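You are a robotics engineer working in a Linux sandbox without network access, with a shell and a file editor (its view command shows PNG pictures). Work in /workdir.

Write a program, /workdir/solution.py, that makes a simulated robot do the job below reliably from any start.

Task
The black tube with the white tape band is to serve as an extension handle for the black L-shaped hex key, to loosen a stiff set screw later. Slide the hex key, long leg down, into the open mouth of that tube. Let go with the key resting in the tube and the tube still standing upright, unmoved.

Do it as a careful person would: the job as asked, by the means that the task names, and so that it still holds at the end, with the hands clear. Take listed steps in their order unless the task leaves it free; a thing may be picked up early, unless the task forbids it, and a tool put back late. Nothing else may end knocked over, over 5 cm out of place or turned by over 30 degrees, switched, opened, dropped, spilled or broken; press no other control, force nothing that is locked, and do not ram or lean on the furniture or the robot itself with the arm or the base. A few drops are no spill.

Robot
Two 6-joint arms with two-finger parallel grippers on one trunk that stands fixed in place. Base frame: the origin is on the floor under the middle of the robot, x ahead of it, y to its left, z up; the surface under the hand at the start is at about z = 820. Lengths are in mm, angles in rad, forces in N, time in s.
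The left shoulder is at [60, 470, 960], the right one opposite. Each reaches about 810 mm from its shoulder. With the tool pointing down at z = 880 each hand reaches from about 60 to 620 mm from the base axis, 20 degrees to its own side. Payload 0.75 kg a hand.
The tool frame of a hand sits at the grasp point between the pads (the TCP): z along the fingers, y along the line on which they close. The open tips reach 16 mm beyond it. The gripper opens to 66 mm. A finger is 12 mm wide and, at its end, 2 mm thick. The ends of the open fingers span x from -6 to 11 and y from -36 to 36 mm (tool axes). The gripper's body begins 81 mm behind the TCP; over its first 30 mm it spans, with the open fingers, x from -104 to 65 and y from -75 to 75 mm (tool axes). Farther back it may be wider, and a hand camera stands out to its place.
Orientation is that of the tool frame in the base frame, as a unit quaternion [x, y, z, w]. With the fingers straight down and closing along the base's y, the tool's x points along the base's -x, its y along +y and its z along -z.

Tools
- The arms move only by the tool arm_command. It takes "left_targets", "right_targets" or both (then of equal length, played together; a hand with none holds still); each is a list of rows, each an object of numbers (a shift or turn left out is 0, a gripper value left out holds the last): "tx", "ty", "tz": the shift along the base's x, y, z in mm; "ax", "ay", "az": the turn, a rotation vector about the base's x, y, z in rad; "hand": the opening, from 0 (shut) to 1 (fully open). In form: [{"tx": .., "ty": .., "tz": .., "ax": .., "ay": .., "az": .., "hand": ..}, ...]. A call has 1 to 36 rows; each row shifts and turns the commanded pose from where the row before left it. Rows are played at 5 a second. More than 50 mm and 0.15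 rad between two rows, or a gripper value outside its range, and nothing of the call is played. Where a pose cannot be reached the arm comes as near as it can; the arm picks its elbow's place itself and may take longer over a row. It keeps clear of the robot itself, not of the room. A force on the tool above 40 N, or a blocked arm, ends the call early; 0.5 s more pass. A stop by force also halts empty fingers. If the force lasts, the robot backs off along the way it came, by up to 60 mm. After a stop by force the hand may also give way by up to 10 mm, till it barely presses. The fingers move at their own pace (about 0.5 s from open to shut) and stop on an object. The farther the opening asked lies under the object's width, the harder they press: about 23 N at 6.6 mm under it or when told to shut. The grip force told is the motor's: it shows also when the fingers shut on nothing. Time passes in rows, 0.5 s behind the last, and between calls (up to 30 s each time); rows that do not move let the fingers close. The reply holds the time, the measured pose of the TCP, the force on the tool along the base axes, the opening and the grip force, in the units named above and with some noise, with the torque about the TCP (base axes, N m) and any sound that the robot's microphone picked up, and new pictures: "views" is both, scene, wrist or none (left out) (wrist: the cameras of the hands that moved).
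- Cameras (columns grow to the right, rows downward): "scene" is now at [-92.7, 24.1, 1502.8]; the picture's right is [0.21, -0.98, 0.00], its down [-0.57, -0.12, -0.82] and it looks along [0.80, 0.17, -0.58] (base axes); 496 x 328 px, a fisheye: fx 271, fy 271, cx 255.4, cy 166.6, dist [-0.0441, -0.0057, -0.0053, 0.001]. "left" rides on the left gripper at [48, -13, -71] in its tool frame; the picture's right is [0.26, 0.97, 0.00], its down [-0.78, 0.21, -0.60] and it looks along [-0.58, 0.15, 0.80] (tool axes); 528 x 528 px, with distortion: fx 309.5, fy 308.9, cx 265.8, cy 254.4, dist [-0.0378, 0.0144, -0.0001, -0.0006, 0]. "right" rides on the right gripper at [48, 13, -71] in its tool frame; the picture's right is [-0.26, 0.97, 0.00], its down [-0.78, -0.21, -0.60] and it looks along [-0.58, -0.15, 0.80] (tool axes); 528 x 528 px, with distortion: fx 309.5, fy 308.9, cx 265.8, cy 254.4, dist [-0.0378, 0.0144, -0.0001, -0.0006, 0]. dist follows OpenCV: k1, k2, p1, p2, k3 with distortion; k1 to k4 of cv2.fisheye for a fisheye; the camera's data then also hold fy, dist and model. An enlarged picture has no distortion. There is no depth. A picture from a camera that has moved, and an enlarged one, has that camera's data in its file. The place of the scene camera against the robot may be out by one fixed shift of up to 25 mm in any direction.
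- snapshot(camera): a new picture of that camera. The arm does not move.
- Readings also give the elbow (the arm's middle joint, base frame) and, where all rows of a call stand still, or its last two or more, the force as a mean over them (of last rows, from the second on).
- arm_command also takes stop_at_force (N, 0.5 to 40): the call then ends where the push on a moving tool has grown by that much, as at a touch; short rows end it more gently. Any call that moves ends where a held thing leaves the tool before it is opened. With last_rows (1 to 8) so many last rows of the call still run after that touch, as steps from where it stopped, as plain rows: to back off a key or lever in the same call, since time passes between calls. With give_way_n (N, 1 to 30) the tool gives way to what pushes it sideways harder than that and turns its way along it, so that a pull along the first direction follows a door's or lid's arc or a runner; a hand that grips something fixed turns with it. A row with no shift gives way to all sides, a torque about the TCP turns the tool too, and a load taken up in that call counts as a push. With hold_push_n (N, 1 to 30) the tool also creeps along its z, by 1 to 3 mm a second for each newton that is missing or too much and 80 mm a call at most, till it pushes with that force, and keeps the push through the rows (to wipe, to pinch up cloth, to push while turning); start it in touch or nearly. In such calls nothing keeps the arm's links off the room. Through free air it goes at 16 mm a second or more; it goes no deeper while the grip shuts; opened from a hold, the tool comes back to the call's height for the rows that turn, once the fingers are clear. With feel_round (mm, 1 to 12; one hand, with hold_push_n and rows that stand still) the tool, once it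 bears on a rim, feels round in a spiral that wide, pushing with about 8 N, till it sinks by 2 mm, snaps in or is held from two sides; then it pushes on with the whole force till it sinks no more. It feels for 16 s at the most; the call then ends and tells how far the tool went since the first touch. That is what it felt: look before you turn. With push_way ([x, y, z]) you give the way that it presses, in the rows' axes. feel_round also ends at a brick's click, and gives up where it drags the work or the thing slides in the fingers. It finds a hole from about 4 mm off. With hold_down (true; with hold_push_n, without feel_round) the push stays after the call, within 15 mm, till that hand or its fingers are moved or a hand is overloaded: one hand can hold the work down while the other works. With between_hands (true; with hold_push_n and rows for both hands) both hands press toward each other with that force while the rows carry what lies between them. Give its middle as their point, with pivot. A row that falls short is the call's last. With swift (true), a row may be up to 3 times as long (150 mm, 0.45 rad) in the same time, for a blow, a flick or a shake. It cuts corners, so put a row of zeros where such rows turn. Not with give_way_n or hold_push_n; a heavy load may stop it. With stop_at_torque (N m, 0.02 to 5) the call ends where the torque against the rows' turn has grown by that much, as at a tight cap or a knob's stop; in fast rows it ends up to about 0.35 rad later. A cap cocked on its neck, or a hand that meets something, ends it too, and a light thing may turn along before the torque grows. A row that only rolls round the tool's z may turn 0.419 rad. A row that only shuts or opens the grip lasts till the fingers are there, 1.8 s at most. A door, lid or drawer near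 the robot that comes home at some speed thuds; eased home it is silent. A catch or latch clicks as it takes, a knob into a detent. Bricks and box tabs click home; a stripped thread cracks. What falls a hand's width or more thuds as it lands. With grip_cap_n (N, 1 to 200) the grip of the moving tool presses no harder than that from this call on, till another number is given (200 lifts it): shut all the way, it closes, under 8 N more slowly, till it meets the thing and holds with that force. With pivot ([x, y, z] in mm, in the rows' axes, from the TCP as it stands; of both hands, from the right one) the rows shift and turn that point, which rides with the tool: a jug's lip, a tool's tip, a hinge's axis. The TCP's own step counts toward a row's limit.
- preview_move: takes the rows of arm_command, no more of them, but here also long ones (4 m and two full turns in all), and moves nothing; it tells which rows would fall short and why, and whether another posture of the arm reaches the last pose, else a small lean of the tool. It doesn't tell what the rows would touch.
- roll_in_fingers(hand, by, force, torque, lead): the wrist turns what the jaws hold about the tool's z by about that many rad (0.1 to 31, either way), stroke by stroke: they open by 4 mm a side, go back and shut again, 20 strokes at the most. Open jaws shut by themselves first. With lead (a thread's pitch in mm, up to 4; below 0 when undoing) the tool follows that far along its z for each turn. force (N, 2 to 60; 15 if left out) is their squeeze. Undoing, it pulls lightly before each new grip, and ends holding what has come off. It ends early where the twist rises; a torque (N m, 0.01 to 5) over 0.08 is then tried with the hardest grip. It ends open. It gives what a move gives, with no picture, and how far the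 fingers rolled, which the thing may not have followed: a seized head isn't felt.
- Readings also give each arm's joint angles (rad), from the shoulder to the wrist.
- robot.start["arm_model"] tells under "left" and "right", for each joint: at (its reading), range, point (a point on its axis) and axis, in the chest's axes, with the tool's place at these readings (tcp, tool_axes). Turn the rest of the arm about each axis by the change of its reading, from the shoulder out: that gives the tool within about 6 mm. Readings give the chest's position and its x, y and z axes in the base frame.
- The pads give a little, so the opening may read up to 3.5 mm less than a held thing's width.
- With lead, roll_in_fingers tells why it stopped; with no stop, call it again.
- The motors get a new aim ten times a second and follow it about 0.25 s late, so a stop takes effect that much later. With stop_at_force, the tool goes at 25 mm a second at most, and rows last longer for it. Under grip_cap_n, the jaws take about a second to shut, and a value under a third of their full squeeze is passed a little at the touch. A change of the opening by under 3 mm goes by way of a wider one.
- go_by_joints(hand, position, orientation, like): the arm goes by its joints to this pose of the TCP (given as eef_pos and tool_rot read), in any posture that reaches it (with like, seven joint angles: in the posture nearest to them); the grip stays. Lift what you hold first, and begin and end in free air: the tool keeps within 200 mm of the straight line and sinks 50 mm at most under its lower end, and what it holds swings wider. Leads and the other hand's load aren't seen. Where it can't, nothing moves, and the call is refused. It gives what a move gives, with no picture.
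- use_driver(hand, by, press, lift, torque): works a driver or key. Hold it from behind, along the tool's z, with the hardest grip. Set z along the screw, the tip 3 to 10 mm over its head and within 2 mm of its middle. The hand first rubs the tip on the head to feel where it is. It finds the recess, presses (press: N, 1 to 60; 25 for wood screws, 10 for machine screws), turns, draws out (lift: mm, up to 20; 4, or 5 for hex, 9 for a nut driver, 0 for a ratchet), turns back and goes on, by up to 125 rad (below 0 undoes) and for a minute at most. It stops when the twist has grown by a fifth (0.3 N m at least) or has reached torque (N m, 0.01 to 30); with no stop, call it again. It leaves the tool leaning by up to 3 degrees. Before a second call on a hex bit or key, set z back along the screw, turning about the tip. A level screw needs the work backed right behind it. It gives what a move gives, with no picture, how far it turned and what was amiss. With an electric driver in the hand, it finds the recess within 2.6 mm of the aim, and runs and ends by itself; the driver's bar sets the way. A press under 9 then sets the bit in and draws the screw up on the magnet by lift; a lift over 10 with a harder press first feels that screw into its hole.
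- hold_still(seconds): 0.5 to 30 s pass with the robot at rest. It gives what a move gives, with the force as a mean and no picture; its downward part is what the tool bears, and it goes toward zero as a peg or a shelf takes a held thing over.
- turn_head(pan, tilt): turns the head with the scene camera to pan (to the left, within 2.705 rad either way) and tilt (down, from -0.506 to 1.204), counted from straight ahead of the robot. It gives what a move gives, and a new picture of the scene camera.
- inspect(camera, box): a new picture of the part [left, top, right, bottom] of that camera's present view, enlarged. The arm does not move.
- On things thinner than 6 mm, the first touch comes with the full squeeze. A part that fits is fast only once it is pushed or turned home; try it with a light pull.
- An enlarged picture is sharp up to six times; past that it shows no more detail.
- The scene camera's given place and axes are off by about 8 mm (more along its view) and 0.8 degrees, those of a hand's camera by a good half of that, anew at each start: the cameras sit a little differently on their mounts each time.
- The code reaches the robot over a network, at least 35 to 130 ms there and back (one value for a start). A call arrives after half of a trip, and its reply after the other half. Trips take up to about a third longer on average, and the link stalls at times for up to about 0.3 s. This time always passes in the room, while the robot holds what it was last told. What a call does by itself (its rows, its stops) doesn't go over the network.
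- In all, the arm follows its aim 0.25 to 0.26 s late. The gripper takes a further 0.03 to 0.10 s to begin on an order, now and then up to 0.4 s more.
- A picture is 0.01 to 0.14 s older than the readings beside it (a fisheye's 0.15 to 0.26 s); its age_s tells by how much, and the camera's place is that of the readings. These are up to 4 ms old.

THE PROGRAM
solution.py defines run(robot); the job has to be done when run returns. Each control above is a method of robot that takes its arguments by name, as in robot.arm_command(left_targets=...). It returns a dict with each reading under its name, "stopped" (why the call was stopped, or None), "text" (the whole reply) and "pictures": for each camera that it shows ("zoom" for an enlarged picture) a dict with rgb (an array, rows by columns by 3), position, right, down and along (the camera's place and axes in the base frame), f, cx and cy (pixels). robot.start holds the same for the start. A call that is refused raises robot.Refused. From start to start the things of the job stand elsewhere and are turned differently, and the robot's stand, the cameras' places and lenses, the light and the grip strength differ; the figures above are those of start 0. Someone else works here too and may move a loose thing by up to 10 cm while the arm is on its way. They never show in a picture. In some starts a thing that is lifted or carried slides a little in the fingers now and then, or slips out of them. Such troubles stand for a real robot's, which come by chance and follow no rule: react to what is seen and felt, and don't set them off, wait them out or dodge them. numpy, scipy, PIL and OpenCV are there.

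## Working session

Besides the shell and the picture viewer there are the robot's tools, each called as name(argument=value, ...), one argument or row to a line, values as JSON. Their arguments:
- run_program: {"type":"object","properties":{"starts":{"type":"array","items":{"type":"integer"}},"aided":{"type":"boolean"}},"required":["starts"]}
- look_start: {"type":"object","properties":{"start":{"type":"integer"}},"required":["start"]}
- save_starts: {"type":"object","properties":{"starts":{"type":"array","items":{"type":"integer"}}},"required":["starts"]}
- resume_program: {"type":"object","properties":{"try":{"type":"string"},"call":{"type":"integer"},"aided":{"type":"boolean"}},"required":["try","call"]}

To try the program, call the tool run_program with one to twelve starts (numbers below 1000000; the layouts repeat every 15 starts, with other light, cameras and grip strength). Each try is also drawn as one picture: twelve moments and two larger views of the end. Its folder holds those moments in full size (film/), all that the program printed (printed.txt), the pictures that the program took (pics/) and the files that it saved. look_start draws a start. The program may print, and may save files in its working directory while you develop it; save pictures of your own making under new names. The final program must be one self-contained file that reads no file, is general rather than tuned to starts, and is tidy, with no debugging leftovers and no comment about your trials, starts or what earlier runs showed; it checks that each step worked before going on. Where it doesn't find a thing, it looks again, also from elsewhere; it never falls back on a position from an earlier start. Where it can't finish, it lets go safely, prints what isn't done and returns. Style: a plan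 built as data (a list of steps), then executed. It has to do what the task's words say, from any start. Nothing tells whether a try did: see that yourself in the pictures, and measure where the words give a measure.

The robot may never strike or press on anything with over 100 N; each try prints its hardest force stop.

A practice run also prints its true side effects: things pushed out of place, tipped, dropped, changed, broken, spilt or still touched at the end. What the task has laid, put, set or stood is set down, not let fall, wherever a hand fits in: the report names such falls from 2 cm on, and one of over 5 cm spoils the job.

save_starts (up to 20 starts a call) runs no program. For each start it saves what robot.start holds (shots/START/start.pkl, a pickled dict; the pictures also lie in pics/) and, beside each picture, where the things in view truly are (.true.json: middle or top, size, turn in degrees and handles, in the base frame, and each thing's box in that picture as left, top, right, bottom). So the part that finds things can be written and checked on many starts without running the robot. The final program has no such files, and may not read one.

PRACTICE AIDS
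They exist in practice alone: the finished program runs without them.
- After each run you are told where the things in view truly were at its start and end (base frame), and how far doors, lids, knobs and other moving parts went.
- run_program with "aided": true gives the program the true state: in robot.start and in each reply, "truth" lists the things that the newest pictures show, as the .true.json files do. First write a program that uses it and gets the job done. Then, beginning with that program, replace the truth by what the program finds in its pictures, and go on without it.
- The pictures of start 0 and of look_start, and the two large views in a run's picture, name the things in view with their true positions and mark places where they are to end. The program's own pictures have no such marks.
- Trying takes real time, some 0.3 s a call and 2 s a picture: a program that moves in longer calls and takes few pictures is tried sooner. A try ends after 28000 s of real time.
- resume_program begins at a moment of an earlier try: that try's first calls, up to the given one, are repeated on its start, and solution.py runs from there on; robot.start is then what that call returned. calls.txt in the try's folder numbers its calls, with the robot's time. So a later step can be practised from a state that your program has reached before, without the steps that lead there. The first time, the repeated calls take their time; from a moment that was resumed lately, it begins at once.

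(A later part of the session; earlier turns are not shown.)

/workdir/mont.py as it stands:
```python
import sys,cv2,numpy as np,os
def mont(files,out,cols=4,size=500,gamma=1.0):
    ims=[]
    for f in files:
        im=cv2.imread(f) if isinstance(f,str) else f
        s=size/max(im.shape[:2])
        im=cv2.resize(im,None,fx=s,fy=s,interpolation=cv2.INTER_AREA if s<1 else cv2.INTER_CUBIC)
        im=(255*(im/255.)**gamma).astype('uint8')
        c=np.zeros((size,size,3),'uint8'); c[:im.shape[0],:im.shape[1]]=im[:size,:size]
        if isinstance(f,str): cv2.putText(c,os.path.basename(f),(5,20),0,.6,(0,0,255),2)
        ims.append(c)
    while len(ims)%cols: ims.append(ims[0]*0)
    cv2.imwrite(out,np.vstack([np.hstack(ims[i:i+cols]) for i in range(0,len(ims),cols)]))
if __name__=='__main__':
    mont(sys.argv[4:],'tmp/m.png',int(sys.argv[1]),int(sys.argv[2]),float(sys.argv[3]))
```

run_program(
  starts=[56,57,58,59,60,61,62,63,64,65,66,67],
)

```text
start 56: the program ran to its end; ended at 129 s after 75 calls; force stops 0; side effects: none; picture: runs/031_start56/film.png
truly, at the start (base frame, mm): hex key middle [318.0, 104.0, 822.0], turned 74.0 degrees; short tube top [506.0, -20.0, 831.0], turned 172.0 degrees; white-taped tube middle [506.0, -20.0, 896.0], turned 172.0 degrees; gauge plunger middle [550.0, -450.0, 1096.0], slid to -0.0 (shut 0.0, open 45.0)
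truly, at the end (base frame, mm): hex key middle [524.0, -11.0, 931.0], turned -164.0 degrees; short tube top [506.0, -20.0, 831.0], turned 172.0 degrees; gauge plunger middle [550.0, -450.0, 1096.0], slid to -0.0 (shut 0.0, open 45.0); red cap middle [311.0, 679.0, 830.0], turned -90.0 degrees; red cap middle [561.0, -592.0, 987.0], turned -90.0 degrees; check scale middle [335.0, -680.0, 829.0], turned -90.0 degrees; red cap middle [358.0, 705.0, 830.0], turned -90.0 degrees; red cap middle [311.0, 725.0, 830.0], turned -90.0 degrees; check scale tare button middle [249.0, -735.0, 839.0], slid to -0.0 (shut 0.0, open 2.0); red cap middle [561.0, -654.0, 987.0], turned -20.0 degrees; cap tray middle [335.0, 725.0, 829.0], turned -90.0 degrees; capped black tube middle [561.0, -592.0, 908.0], turned -90.0 degrees; red cap middle [358.0, 751.0, 830.0], turned -90.0 degrees; red cap middle [311.0, 771.0, 830.0], turned -90.0 degrees; capped black tube middle [561.0, -654.0, 908.0], turned -20.0 degrees; red cap middle [561.0, -716.0, 987.0], turned 50.0 degrees
truly, parts that move: gauge plunger slides from 0 (shut) to 45 (open) mm: -0 at the start, -0 to -0 on the way, -0 at the end; check scale tare button slides from 0 (shut) to 2 (open) mm: -0 at the start, -0 to -0 on the way, -0 at the end
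Setback at 'take the key': the key is not in the fingers.
Setback at 'free the hands': stopped in row 3 (left hand): the held thing left the tool; the commanded pose is now the measured one.
Done: the key hangs in the upright tube.

start 57: the program ran to its end; ended at 89 s after 51 calls; force stops 0; side effects: none; picture: runs/031_start57/film.png
truly, at the start (base frame, mm): hex key middle [468.0, 58.0, 822.0], turned 62.0 degrees; short tube top [420.0, -191.0, 831.0], turned 67.0 degrees; white-taped tube middle [420.0, -191.0, 896.0], turned 67.0 degrees; gauge plunger middle [550.0, -550.0, 1096.0], slid to -0.0 (shut 0.0, open 45.0)
truly, at the end (base frame, mm): hex key middle [440.0, -185.0, 931.0], turned -169.0 degrees; short tube top [420.0, -191.0, 831.0], turned 67.0 degrees; red cap middle [311.0, 579.0, 830.0], turned -90.0 degrees; gauge plunger middle [550.0, -550.0, 1096.0], slid to -0.0 (shut 0.0, open 45.0); red cap middle [311.0, 625.0, 830.0], turned -90.0 degrees; red cap middle [358.0, 605.0, 830.0], turned -90.0 degrees; cap tray middle [335.0, 625.0, 829.0], turned -90.0 degrees; red cap middle [358.0, 651.0, 830.0], turned -90.0 degrees; red cap middle [311.0, 671.0, 830.0], turned -90.0 degrees; white-taped tube middle [420.0, -191.0, 896.0], turned 67.0 degrees; red cap middle [561.0, -692.0, 987.0], turned -90.0 degrees; rubber stamp middle [440.0, 722.0, 859.0], turned -90.0 degrees; check scale middle [335.0, -780.0, 829.0], turned -90.0 degrees; emergency stop button middle [607.0, 590.0, 905.0], slid to 0.0 (shut 0.0, open 8.0); capped black tube middle [561.0, -692.0, 908.0], turned -90.0 degrees; red cap middle [561.0, -754.0, 987.0], turned -20.0 degrees
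truly, parts that move: gauge plunger slides from 0 (shut) to 45 (open) mm: -0 at the start, -0 to -0 on the way, -0 at the end; emergency stop button slides from 0 (shut) to 8 (open) mm: 0 at the start, 0 to 0 on the way, 0 at the end; reset button slides from 0 (shut) to 4 (open) mm: -0 at the start, -0 to -0 on the way, -0 at the end
Done: the key hangs in the upright tube.

start 58: the program ran to its end; ended at 338 s after 228 calls; force stops 0; side effects: none; picture: runs/031_start58/film.png
truly, at the start (base frame, mm): hex key middle [478.0, 53.0, 822.0], turned 95.0 degrees; short tube top [397.0, 33.0, 831.0], turned -169.0 degrees; white-taped tube middle [397.0, 33.0, 896.0], turned -169.0 degrees
truly, at the end (base frame, mm): hex key middle [417.0, 35.0, 931.0], turned -167.0 degrees; short tube top [397.0, 33.0, 831.0], turned -169.0 degrees; red cap middle [361.0, 629.0, 830.0], turned -90.0 degrees; red cap middle [361.0, 675.0, 830.0], turned -90.0 degrees; gauge plunger middle [600.0, -500.0, 1096.0], slid to -0.0 (shut 0.0, open 45.0); red cap middle [408.0, 655.0, 830.0], turned -90.0 degrees; cap tray middle [385.0, 675.0, 829.0], turned -90.0 degrees; red cap middle [361.0, 721.0, 830.0], turned -90.0 degrees; red cap middle [408.0, 701.0, 830.0], turned -90.0 degrees; check scale middle [385.0, -730.0, 829.0], turned -90.0 degrees; red cap middle [611.0, -642.0, 987.0], turned -90.0 degrees; capped black tube middle [611.0, -642.0, 908.0], turned -90.0 degrees; red cap middle [611.0, -704.0, 987.0], turned -20.0 degrees
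truly, parts that move: gauge plunger slides from 0 (shut) to 45 (open) mm: -0 at the start, -0 to -0 on the way, -0 at the end; reset button slides from 0 (shut) to 4 (open) mm: -0 at the start, -0 to -0 on the way, -0 at the end
Setback at 'turn the key upright': stopped in row 12 (left hand): the held thing left the tool; the commanded pose is now the measured one.
Setback at 'take the key': the key is not in the fingers.
Setback at 'free the hands': stopped in row 2 (left hand): the held thing left the tool; the commanded pose is now the measured one.
Setback at 'take the key': stopped in row 7 (left hand): the held thing left the tool; the commanded pose is now the measured one.
Setback at 'turn the key upright': stopped in row 14 (left hand): the held thing left the tool; the commanded pose is now the measured one.
Done: the key hangs in the upright tube.

start 59: the program ran to its end; ended at 74 s after 49 calls; force stops 0; side effects: none; picture: runs/031_start59/film.png
truly, at the start (base frame, mm): hex key middle [283.0, 220.0, 822.0], turned -51.0 degrees; short tube top [312.0, 61.0, 831.0], turned -128.0 degrees; white-taped tube middle [312.0, 61.0, 896.0], turned -128.0 degrees; red cap middle [311.0, 679.0, 830.0], turned -90.0 degrees; red cap middle [358.0, 705.0, 830.0], turned -90.0 degrees; reset button middle [526.0, 682.0, 883.0], slid to -0.0 (shut 0.0, open 4.0); red cap middle [311.0, 725.0, 830.0], turned -90.0 degrees
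truly, at the end (base frame, mm): hex key middle [330.0, 53.0, 931.0], turned 156.0 degrees; short tube top [312.0, 61.0, 831.0], turned -128.0 degrees; gauge plunger middle [550.0, -450.0, 1096.0], slid to -0.0 (shut 0.0, open 45.0); red cap middle [311.0, 679.0, 830.0], turned -90.0 degrees; red cap middle [561.0, -592.0, 987.0], turned -90.0 degrees; check scale middle [335.0, -680.0, 829.0], turned -90.0 degrees; red cap middle [358.0, 705.0, 830.0], turned -90.0 degrees; red cap middle [311.0, 725.0, 830.0], turned -90.0 degrees; check scale tare button middle [249.0, -735.0, 839.0], slid to -0.0 (shut 0.0, open 2.0); red cap middle [561.0, -654.0, 987.0], turned -20.0 degrees; cap tray middle [335.0, 725.0, 829.0], turned -90.0 degrees; capped black tube middle [561.0, -592.0, 908.0], turned -90.0 degrees; red cap middle [358.0, 751.0, 830.0], turned -90.0 degrees; red cap middle [311.0, 771.0, 830.0], turned -90.0 degrees; capped black tube middle [561.0, -654.0, 908.0], turned -20.0 degrees; red cap middle [561.0, -716.0, 987.0], turned 50.0 degrees
truly, parts that move: reset button slides from 0 (shut) to 4 (open) mm: -0 at the start, -0 to -0 on the way, -0 at the end; gauge plunger slides from 0 (shut) to 45 (open) mm: -0 at the start, -0 to -0 on the way, -0 at the end; check scale tare button slides from 0 (shut) to 2 (open) mm: -0 at the start, -0 to -0 on the way, -0 at the end
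Done: the key hangs in the upright tube.

start 60: the program ran to its end; ended at 80 s after 50 calls; force stops 0; side effects: none; picture: runs/031_start60/film.png
truly, at the start (base frame, mm): hex key middle [345.0, 95.0, 822.0], turned -23.0 degrees; short tube top [427.0, -85.0, 831.0], turned 129.0 degrees; white-taped tube middle [427.0, -85.0, 896.0], turned 129.0 degrees
truly, at the end (base frame, mm): hex key middle [447.0, -85.0, 931.0], turned -180.0 degrees; short tube top [427.0, -85.0, 831.0], turned 129.0 degrees; red cap middle [361.0, 629.0, 830.0], turned -90.0 degrees; red cap middle [361.0, 675.0, 830.0], turned -90.0 degrees; gauge plunger middle [600.0, -500.0, 1096.0], slid to -0.0 (shut 0.0, open 45.0); red cap middle [408.0, 655.0, 830.0], turned -90.0 degrees; cap tray middle [385.0, 675.0, 829.0], turned -90.0 degrees; red cap middle [361.0, 721.0, 830.0], turned -90.0 degrees; red cap middle [408.0, 701.0, 830.0], turned -90.0 degrees; check scale middle [385.0, -730.0, 829.0], turned -90.0 degrees; red cap middle [611.0, -642.0, 987.0], turned -90.0 degrees; check scale tare button middle [299.0, -785.0, 839.0], slid to -0.0 (shut 0.0, open 2.0); white-taped tube middle [427.0, -85.0, 896.0], turned 129.0 degrees
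truly, parts that move: gauge plunger slides from 0 (shut) to 45 (open) mm: -0 at the start, -0 to -0 on the way, -0 at the end; reset button slides from 0 (shut) to 4 (open) mm: -0 at the start, -0 to -0 on the way, -0 at the end; check scale tare button slides from 0 (shut) to 2 (open) mm: -0 at the start, -0 to -0 on the way, -0 at the end
Done: the key hangs in the upright tube.

start 61: the program ran to its end; ended at 131 s after 78 calls; force stops 0; side effects: none; picture: runs/031_start61/film.png
truly, at the start (base frame, mm): hex key middle [396.0, 77.0, 822.0], turned 14.0 degrees; short tube top [285.0, -98.0, 831.0], turned -88.0 degrees; white-taped tube middle [285.0, -98.0, 896.0], turned -88.0 degrees
truly, at the end (base frame, mm): hex key middle [302.0, -108.0, 931.0], turned 150.0 degrees; short tube top [285.0, -98.0, 831.0], turned -88.0 degrees; red cap middle [311.0, 579.0, 830.0], turned -90.0 degrees; red cap middle [358.0, 605.0, 830.0], turned -90.0 degrees; red cap middle [311.0, 625.0, 830.0], turned -90.0 degrees; gauge plunger middle [550.0, -550.0, 1096.0], slid to -0.0 (shut 0.0, open 45.0); cap tray middle [335.0, 625.0, 829.0], turned -90.0 degrees; red cap middle [358.0, 651.0, 830.0], turned -90.0 degrees; red cap middle [311.0, 671.0, 830.0], turned -90.0 degrees; rubber stamp middle [440.0, 722.0, 859.0], turned -90.0 degrees; red cap middle [561.0, -692.0, 987.0], turned -90.0 degrees; white-taped tube middle [285.0, -98.0, 896.0], turned -88.0 degrees; emergency stop button middle [607.0, 590.0, 905.0], slid to 0.0 (shut 0.0, open 8.0); check scale middle [335.0, -780.0, 829.0], turned -90.0 degrees; capped black tube middle [561.0, -692.0, 908.0], turned -90.0 degrees; red cap middle [561.0, -754.0, 987.0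], turned -20.0 degrees
truly, parts that move: emergency stop button slides from 0 (shut) to 8 (open) mm: 0 at the start, 0 to 0 on the way, 0 at the end; gauge plunger slides from 0 (shut) to 45 (open) mm: -0 at the start, -0 to -0 on the way, -0 at the end; reset button slides from 0 (shut) to 4 (open) mm: -0 at the start, -0 to -0 on the way, -0 at the end; cycle button slides from 0 (shut) to 4 (open) mm: -0 at the start, -0 to -0 on the way, -0 at the end
Setback at 'take the key': the key is not seen in the fingers.
Setback at 'free the hands': stopped in row 1 (left hand): the held thing left the tool; the commanded pose is now the measured one.
Done: the key hangs in the upright tube.

start 62: the program ran to its end; ended at 83 s after 50 calls; force stops 0; side effects: none; picture: runs/031_start62/film.png
truly, at the start (base frame, mm): hex key middle [343.0, 117.0, 822.0], turned 126.0 degrees; short tube top [376.0, -3.0, 831.0], turned -70.0 degrees; white-taped tube middle [376.0, -3.0, 896.0], turned -70.0 degrees
truly, at the end (base frame, mm): hex key middle [395.0, -8.0, 931.0], turned 170.0 degrees; short tube top [376.0, -3.0, 831.0], turned -70.0 degrees; red cap middle [361.0, 629.0, 830.0], turned -90.0 degrees; gauge plunger middle [600.0, -500.0, 1096.0], slid to -0.0 (shut 0.0, open 45.0); red cap middle [361.0, 675.0, 830.0], turned -90.0 degrees; red cap middle [408.0, 655.0, 830.0], turned -90.0 degrees; cap tray middle [385.0, 675.0, 829.0], turned -90.0 degrees; red cap middle [361.0, 721.0, 830.0], turned -90.0 degrees; red cap middle [408.0, 701.0, 830.0], turned -90.0 degrees; check scale middle [385.0, -730.0, 829.0], turned -90.0 degrees; red cap middle [611.0, -642.0, 987.0], turned -90.0 degrees; check scale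 tare button middle [299.0, -785.0, 839.0], slid to -0.0 (shut 0.0, open 2.0); capped black tube middle [611.0, -642.0, 908.0], turned -90.0 degrees; red cap middle [611.0, -704.0, 987.0], turned -20.0 degrees
truly, parts that move: gauge plunger slides from 0 (shut) to 45 (open) mm: -0 at the start, -0 to -0 on the way, -0 at the end; reset button slides from 0 (shut) to 4 (open) mm: -0 at the start, -0 to -0 on the way, -0 at the end; check scale tare button slides from 0 (shut) to 2 (open) mm: -0 at the start, -0 to -0 on the way, -0 at the end
Done: the key hangs in the upright tube.

start 63: the program ran to its end; ended at 80 s after 50 calls; force stops 0; side effects: none; picture: runs/031_start63/film.png
truly, at the start (base frame, mm): hex key middle [370.0, 273.0, 822.0], turned -16.0 degrees; short tube top [409.0, -141.0, 831.0], turned -174.0 degrees; white-taped tube middle [409.0, -141.0, 896.0], turned -174.0 degrees; gauge plunger middle [550.0, -450.0, 1096.0], slid to -0.0 (shut 0.0, open 45.0)
truly, at the end (base frame, mm): hex key middle [429.0, -139.0, 931.0], turned -175.0 degrees; short tube top [409.0, -141.0, 831.0], turned -174.0 degrees; gauge plunger middle [550.0, -450.0, 1096.0], slid to -0.0 (shut 0.0, open 45.0); red cap middle [311.0, 679.0, 830.0], turned -90.0 degrees; red cap middle [561.0, -592.0, 987.0], turned -90.0 degrees; check scale middle [335.0, -680.0, 829.0], turned -90.0 degrees; red cap middle [358.0, 705.0, 830.0], turned -90.0 degrees; red cap middle [311.0, 725.0, 830.0], turned -90.0 degrees; red cap middle [561.0, -654.0, 987.0], turned -20.0 degrees; check scale tare button middle [249.0, -735.0, 839.0], slid to -0.0 (shut 0.0, open 2.0); cap tray middle [335.0, 725.0, 829.0], turned -90.0 degrees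; capped black tube middle [561.0, -592.0, 908.0], turned -90.0 degrees; red cap middle [358.0, 751.0, 830.0], turned -90.0 degrees; white-taped tube middle [409.0, -141.0, 896.0], turned -174.0 degrees; red cap middle [311.0, 771.0, 830.0], turned -90.0 degrees; capped black tube middle [561.0, -654.0, 908.0], turned -20.0 degrees
truly, parts that move: gauge plunger slides from 0 (shut) to 45 (open) mm: -0 at the start, -0 to -0 on the way, -0 at the end; outfeed guard slides from 0 (shut) to 380 (open) mm: 0 at the start, 0 to 0 on the way, 0 at the end; reset button slides from 0 (shut) to 4 (open) mm: -0 at the start, -0 to -0 on the way, -0 at the end; check scale tare button slides from 0 (shut) to 2 (open) mm: -0 at the start, -0 to -0 on the way, -0 at the end
Done: the key hangs in the upright tube.

start 64: the program ran to its end; ended at 85 s after 52 calls; force stops 0; side effects: none; picture: runs/031_start64/film.png
truly, at the start (base frame, mm): hex key middle [381.0, 233.0, 822.0], turned -31.0 degrees; short tube top [539.0, -46.0, 831.0], turned -84.0 degrees; white-taped tube middle [539.0, -46.0, 896.0], turned -84.0 degrees; red cap middle [361.0, 629.0, 830.0], turned -90.0 degrees
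truly, at the end (base frame, mm): hex key middle [555.0, -33.0, 931.0], turned -145.0 degrees; short tube top [539.0, -46.0, 831.0], turned -84.0 degrees; red cap middle [361.0, 629.0, 830.0], turned -90.0 degrees; gauge plunger middle [600.0, -500.0, 1096.0], slid to -0.0 (shut 0.0, open 45.0); red cap middle [361.0, 675.0, 830.0], turned -90.0 degrees; red cap middle [408.0, 655.0, 830.0], turned -90.0 degrees; cap tray middle [385.0, 675.0, 829.0], turned -90.0 degrees; red cap middle [361.0, 721.0, 830.0], turned -90.0 degrees; red cap middle [408.0, 701.0, 830.0], turned -90.0 degrees; check scale middle [385.0, -730.0, 829.0], turned -90.0 degrees; red cap middle [611.0, -642.0, 987.0], turned -90.0 degrees; check scale tare button middle [299.0, -785.0, 839.0], slid to -0.0 (shut 0.0, open 2.0); capped black tube middle [611.0, -642.0, 908.0], turned -90.0 degrees; red cap middle [611.0, -704.0, 987.0], turned -20.0 degrees
truly, parts that move: gauge plunger slides from 0 (shut) to 45 (open) mm: -0 at the start, -0 to -0 on the way, -0 at the end; reset button slides from 0 (shut) to 4 (open) mm: -0 at the start, -0 to -0 on the way, -0 at the end; check scale tare button slides from 0 (shut) to 2 (open) mm: -0 at the start, -0 to -0 on the way, -0 at the end
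Done: the key hangs in the upright tube.

start 65: the program ran to its end; ended at 222 s after 150 calls; force stops 0; side effects: none; picture: runs/031_start65/film.png
truly, at the start (base frame, mm): short tube top [418.0, 129.0, 831.0], turned 77.0 degrees; white-taped tube middle [418.0, 129.0, 896.0], turned 77.0 degrees; red cap middle [361.0, 679.0, 830.0], turned -90.0 degrees; red cap middle [408.0, 705.0, 830.0], turned -90.0 degrees
truly, at the end (base frame, mm): hex key middle [437.0, 135.0, 931.0], turned -166.0 degrees; short tube top [418.0, 129.0, 831.0], turned 77.0 degrees; red cap middle [361.0, 679.0, 830.0], turned -90.0 degrees; gauge plunger middle [600.0, -450.0, 1096.0], slid to -0.0 (shut 0.0, open 45.0); check scale middle [385.0, -680.0, 829.0], turned -90.0 degrees; red cap middle [361.0, 725.0, 830.0], turned -90.0 degrees; red cap middle [408.0, 705.0, 830.0], turned -90.0 degrees; check scale tare button middle [299.0, -735.0, 839.0], slid to -0.0 (shut 0.0, open 2.0); cap tray middle [385.0, 725.0, 829.0], turned -90.0 degrees; red cap middle [611.0, -592.0, 987.0], turned -90.0 degrees; white-taped tube middle [418.0, 129.0, 896.0], turned 77.0 degrees; red cap middle [408.0, 751.0, 830.0], turned -90.0 degrees; red cap middle [361.0, 771.0, 830.0], turned -90.0 degrees; red cap middle [611.0, -654.0, 987.0], turned -20.0 degrees; capped black tube middle [611.0, -592.0, 908.0], turned -90.0 degrees
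truly, parts that move: gauge plunger slides from 0 (shut) to 45 (open) mm: -0 at the start, -0 to -0 on the way, -0 at the end; emergency stop button slides from 0 (shut) to 8 (open) mm: 0 at the start, 0 to 0 on the way, 0 at the end; reset button slides from 0 (shut) to 4 (open) mm: -0 at the start, -0 to -0 on the way, -0 at the end; check scale tare button slides from 0 (shut) to 2 (open) mm: -0 at the start, -0 to -0 on the way, -0 at the end
Setback at 'close in on the key': the key has been moved.
Setback at 'turn the key upright': the key cannot be lowered into the tube as it is held.
Setback at 'free the hands': stopped in row 1 (left hand): the held thing left the tool; the commanded pose is now the measured one.
Setback at 'turn the key upright': stopped in row 14 (left hand): the held thing left the tool; the commanded pose is now the measured one.
Done: the key hangs in the upright tube.

start 66: the program ran to its end; ended at 90 s after 51 calls; force stops 0; side effects: none; picture: runs/031_start66/film.png
truly, at the start (base frame, mm): hex key middle [294.0, 21.0, 822.0], turned 57.0 degrees; short tube top [465.0, -178.0, 831.0], turned 142.0 degrees; white-taped tube middle [465.0, -178.0, 896.0], turned 142.0 degrees; gauge plunger middle [550.0, -500.0, 1096.0], slid to -0.0 (shut 0.0, open 45.0)
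truly, at the end (base frame, mm): hex key middle [484.0, -172.0, 931.0], turned -168.0 degrees; short tube top [465.0, -178.0, 831.0], turned 142.0 degrees; gauge plunger middle [550.0, -500.0, 1096.0], slid to -0.0 (shut 0.0, open 45.0); red cap middle [311.0, 629.0, 830.0], turned -90.0 degrees; red cap middle [358.0, 655.0, 830.0], turned -90.0 degrees; red cap middle [311.0, 675.0, 830.0], turned -90.0 degrees; cap tray middle [335.0, 675.0, 829.0], turned -90.0 degrees; red cap middle [358.0, 701.0, 830.0], turned -90.0 degrees; red cap middle [311.0, 721.0, 830.0], turned -90.0 degrees; red cap middle [561.0, -642.0, 987.0], turned -90.0 degrees; check scale middle [335.0, -730.0, 829.0], turned -90.0 degrees; white-taped tube middle [465.0, -178.0, 896.0], turned 142.0 degrees; capped black tube middle [561.0, -642.0, 908.0], turned -90.0 degrees; red cap middle [561.0, -704.0, 987.0], turned -20.0 degrees; emergency stop button middle [607.0, 640.0, 905.0], slid to 0.0 (shut 0.0, open 8.0); rubber stamp middle [440.0, 772.0, 859.0], turned -90.0 degrees
truly, parts that move: gauge plunger slides from 0 (shut) to 45 (open) mm: -0 at the start, -0 to -0 on the way, -0 at the end; emergency stop button slides from 0 (shut) to 8 (open) mm: 0 at the start, 0 to 0 on the way, 0 at the end
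Done: the key hangs in the upright tube.

start 67: the program ran to its end; ended at 177 s after 122 calls; force stops 0; side effects: none; picture: runs/031_start67/film.png
truly, at the start (base frame, mm): hex key middle [370.0, 143.0, 822.0], turned -3.0 degrees; short tube top [479.0, 132.0, 831.0], turned 6.0 degrees; white-taped tube middle [479.0, 132.0, 896.0], turned 6.0 degrees
truly, at the end (base frame, mm): hex key middle [494.0, 145.0, 931.0], turned -144.0 degrees; short tube top [479.0, 132.0, 831.0], turned 6.0 degrees; gauge plunger middle [600.0, -450.0, 1096.0], slid to -0.0 (shut 0.0, open 45.0); red cap middle [361.0, 679.0, 830.0], turned -90.0 degrees; check scale middle [385.0, -680.0, 829.0], turned -90.0 degrees; check scale tare button middle [299.0, -735.0, 839.0], slid to -0.0 (shut 0.0, open 2.0); red cap middle [361.0, 725.0, 830.0], turned -90.0 degrees; red cap middle [408.0, 705.0, 830.0], turned -90.0 degrees; red cap middle [611.0, -592.0, 987.0], turned -90.0 degrees; cap tray middle [385.0, 725.0, 829.0], turned -90.0 degrees; red cap middle [361.0, 771.0, 830.0], turned -90.0 degrees; red cap middle [408.0, 751.0, 830.0], turned -90.0 degrees; red cap middle [611.0, -654.0, 987.0], turned -20.0 degrees; capped black tube middle [611.0, -592.0, 908.0], turned -90.0 degrees; white-taped tube middle [479.0, 132.0, 896.0], turned 6.0 degrees; capped black tube middle [611.0, -654.0, 908.0], turned -20.0 degrees
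truly, parts that move: gauge plunger slides from 0 (shut) to 45 (open) mm: -0 at the start, -0 to -0 on the way, -0 at the end; emergency stop button slides from 0 (shut) to 8 (open) mm: 0 at the start, 0 to 0 on the way, 0 at the end; reset button slides from 0 (shut) to 4 (open) mm: -0 at the start, -0 to -0 on the way, -0 at the end; cycle button slides from 0 (shut) to 4 (open) mm: -0 at the start, -0 to -0 on the way, -0 at the end; check scale tare button slides from 0 (shut) to 2 (open) mm: -0 at the start, -0 to -0 on the way, -0 at the end
Setback at 'close in on the key': the key has been moved.
Setback at 'turn the key upright': stopped in row 13 (left hand): the held thing left the tool; the commanded pose is now the measured one.
Done: the key hangs in the upright tube.
```

```bash
cd /workdir && for d in runs/031_*; do echo "== $d"; cut -c1-120 $d/printed.txt; done
```

```text
== runs/031_start56
Setback at 'take the key': the key is not in the fingers.
Setback at 'free the hands': stopped in row 3 (left hand): the held thing left the tool; the commanded pose is now the m
Done: the key hangs in the upright tube.
== runs/031_start57
Done: the key hangs in the upright tube.
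== runs/031_start58
Setback at 'turn the key upright': stopped in row 12 (left hand): the held thing left the tool; the commanded pose is no
Setback at 'take the key': the key is not in the fingers.
Setback at 'free the hands': stopped in row 2 (left hand): the held thing left the tool; the commanded pose is now the m
Setback at 'take the key': stopped in row 7 (left hand): the held thing left the tool; the commanded pose is now the mea
Setback at 'turn the key upright': stopped in row 14 (left hand): the held thing left the tool; the commanded pose is no
Done: the key hangs in the upright tube.
== runs/031_start59
Done: the key hangs in the upright tube.
== runs/031_start60
Done: the key hangs in the upright tube.
== runs/031_start61
Setback at 'take the key': the key is not seen in the fingers.
Setback at 'free the hands': stopped in row 1 (left hand): the held thing left the tool; the commanded pose is now the m
Done: the key hangs in the upright tube.
== runs/031_start62
Done: the key hangs in the upright tube.
== runs/031_start63
Done: the key hangs in the upright tube.
== runs/031_start64
Done: the key hangs in the upright tube.
== runs/031_start65
Setback at 'close in on the key': the key has been moved.
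Setback at 'turn the key upright': the key cannot be lowered into the tube as it is held.
Setback at 'free the hands': stopped in row 1 (left hand): the held thing left the tool; the commanded pose is now the m
Setback at 'turn the key upright': stopped in row 14 (left hand): the held thing left the tool; the commanded pose is no
Done: the key hangs in the upright tube.
== runs/031_start66
Done: the key hangs in the upright tube.
== runs/031_start67
Setback at 'close in on the key': the key has been moved.
Setback at 'turn the key upright': stopped in row 13 (left hand): the held thing left the tool; the commanded pose is no
Done: the key hangs in the upright tube.
```

```bash
cd /workdir && python mont.py 6 250 0.8 $(for d in runs/031_*; do ls $d/pics/*zoom*.png | sort | tail -1; done)
```

```text
(no output)
```

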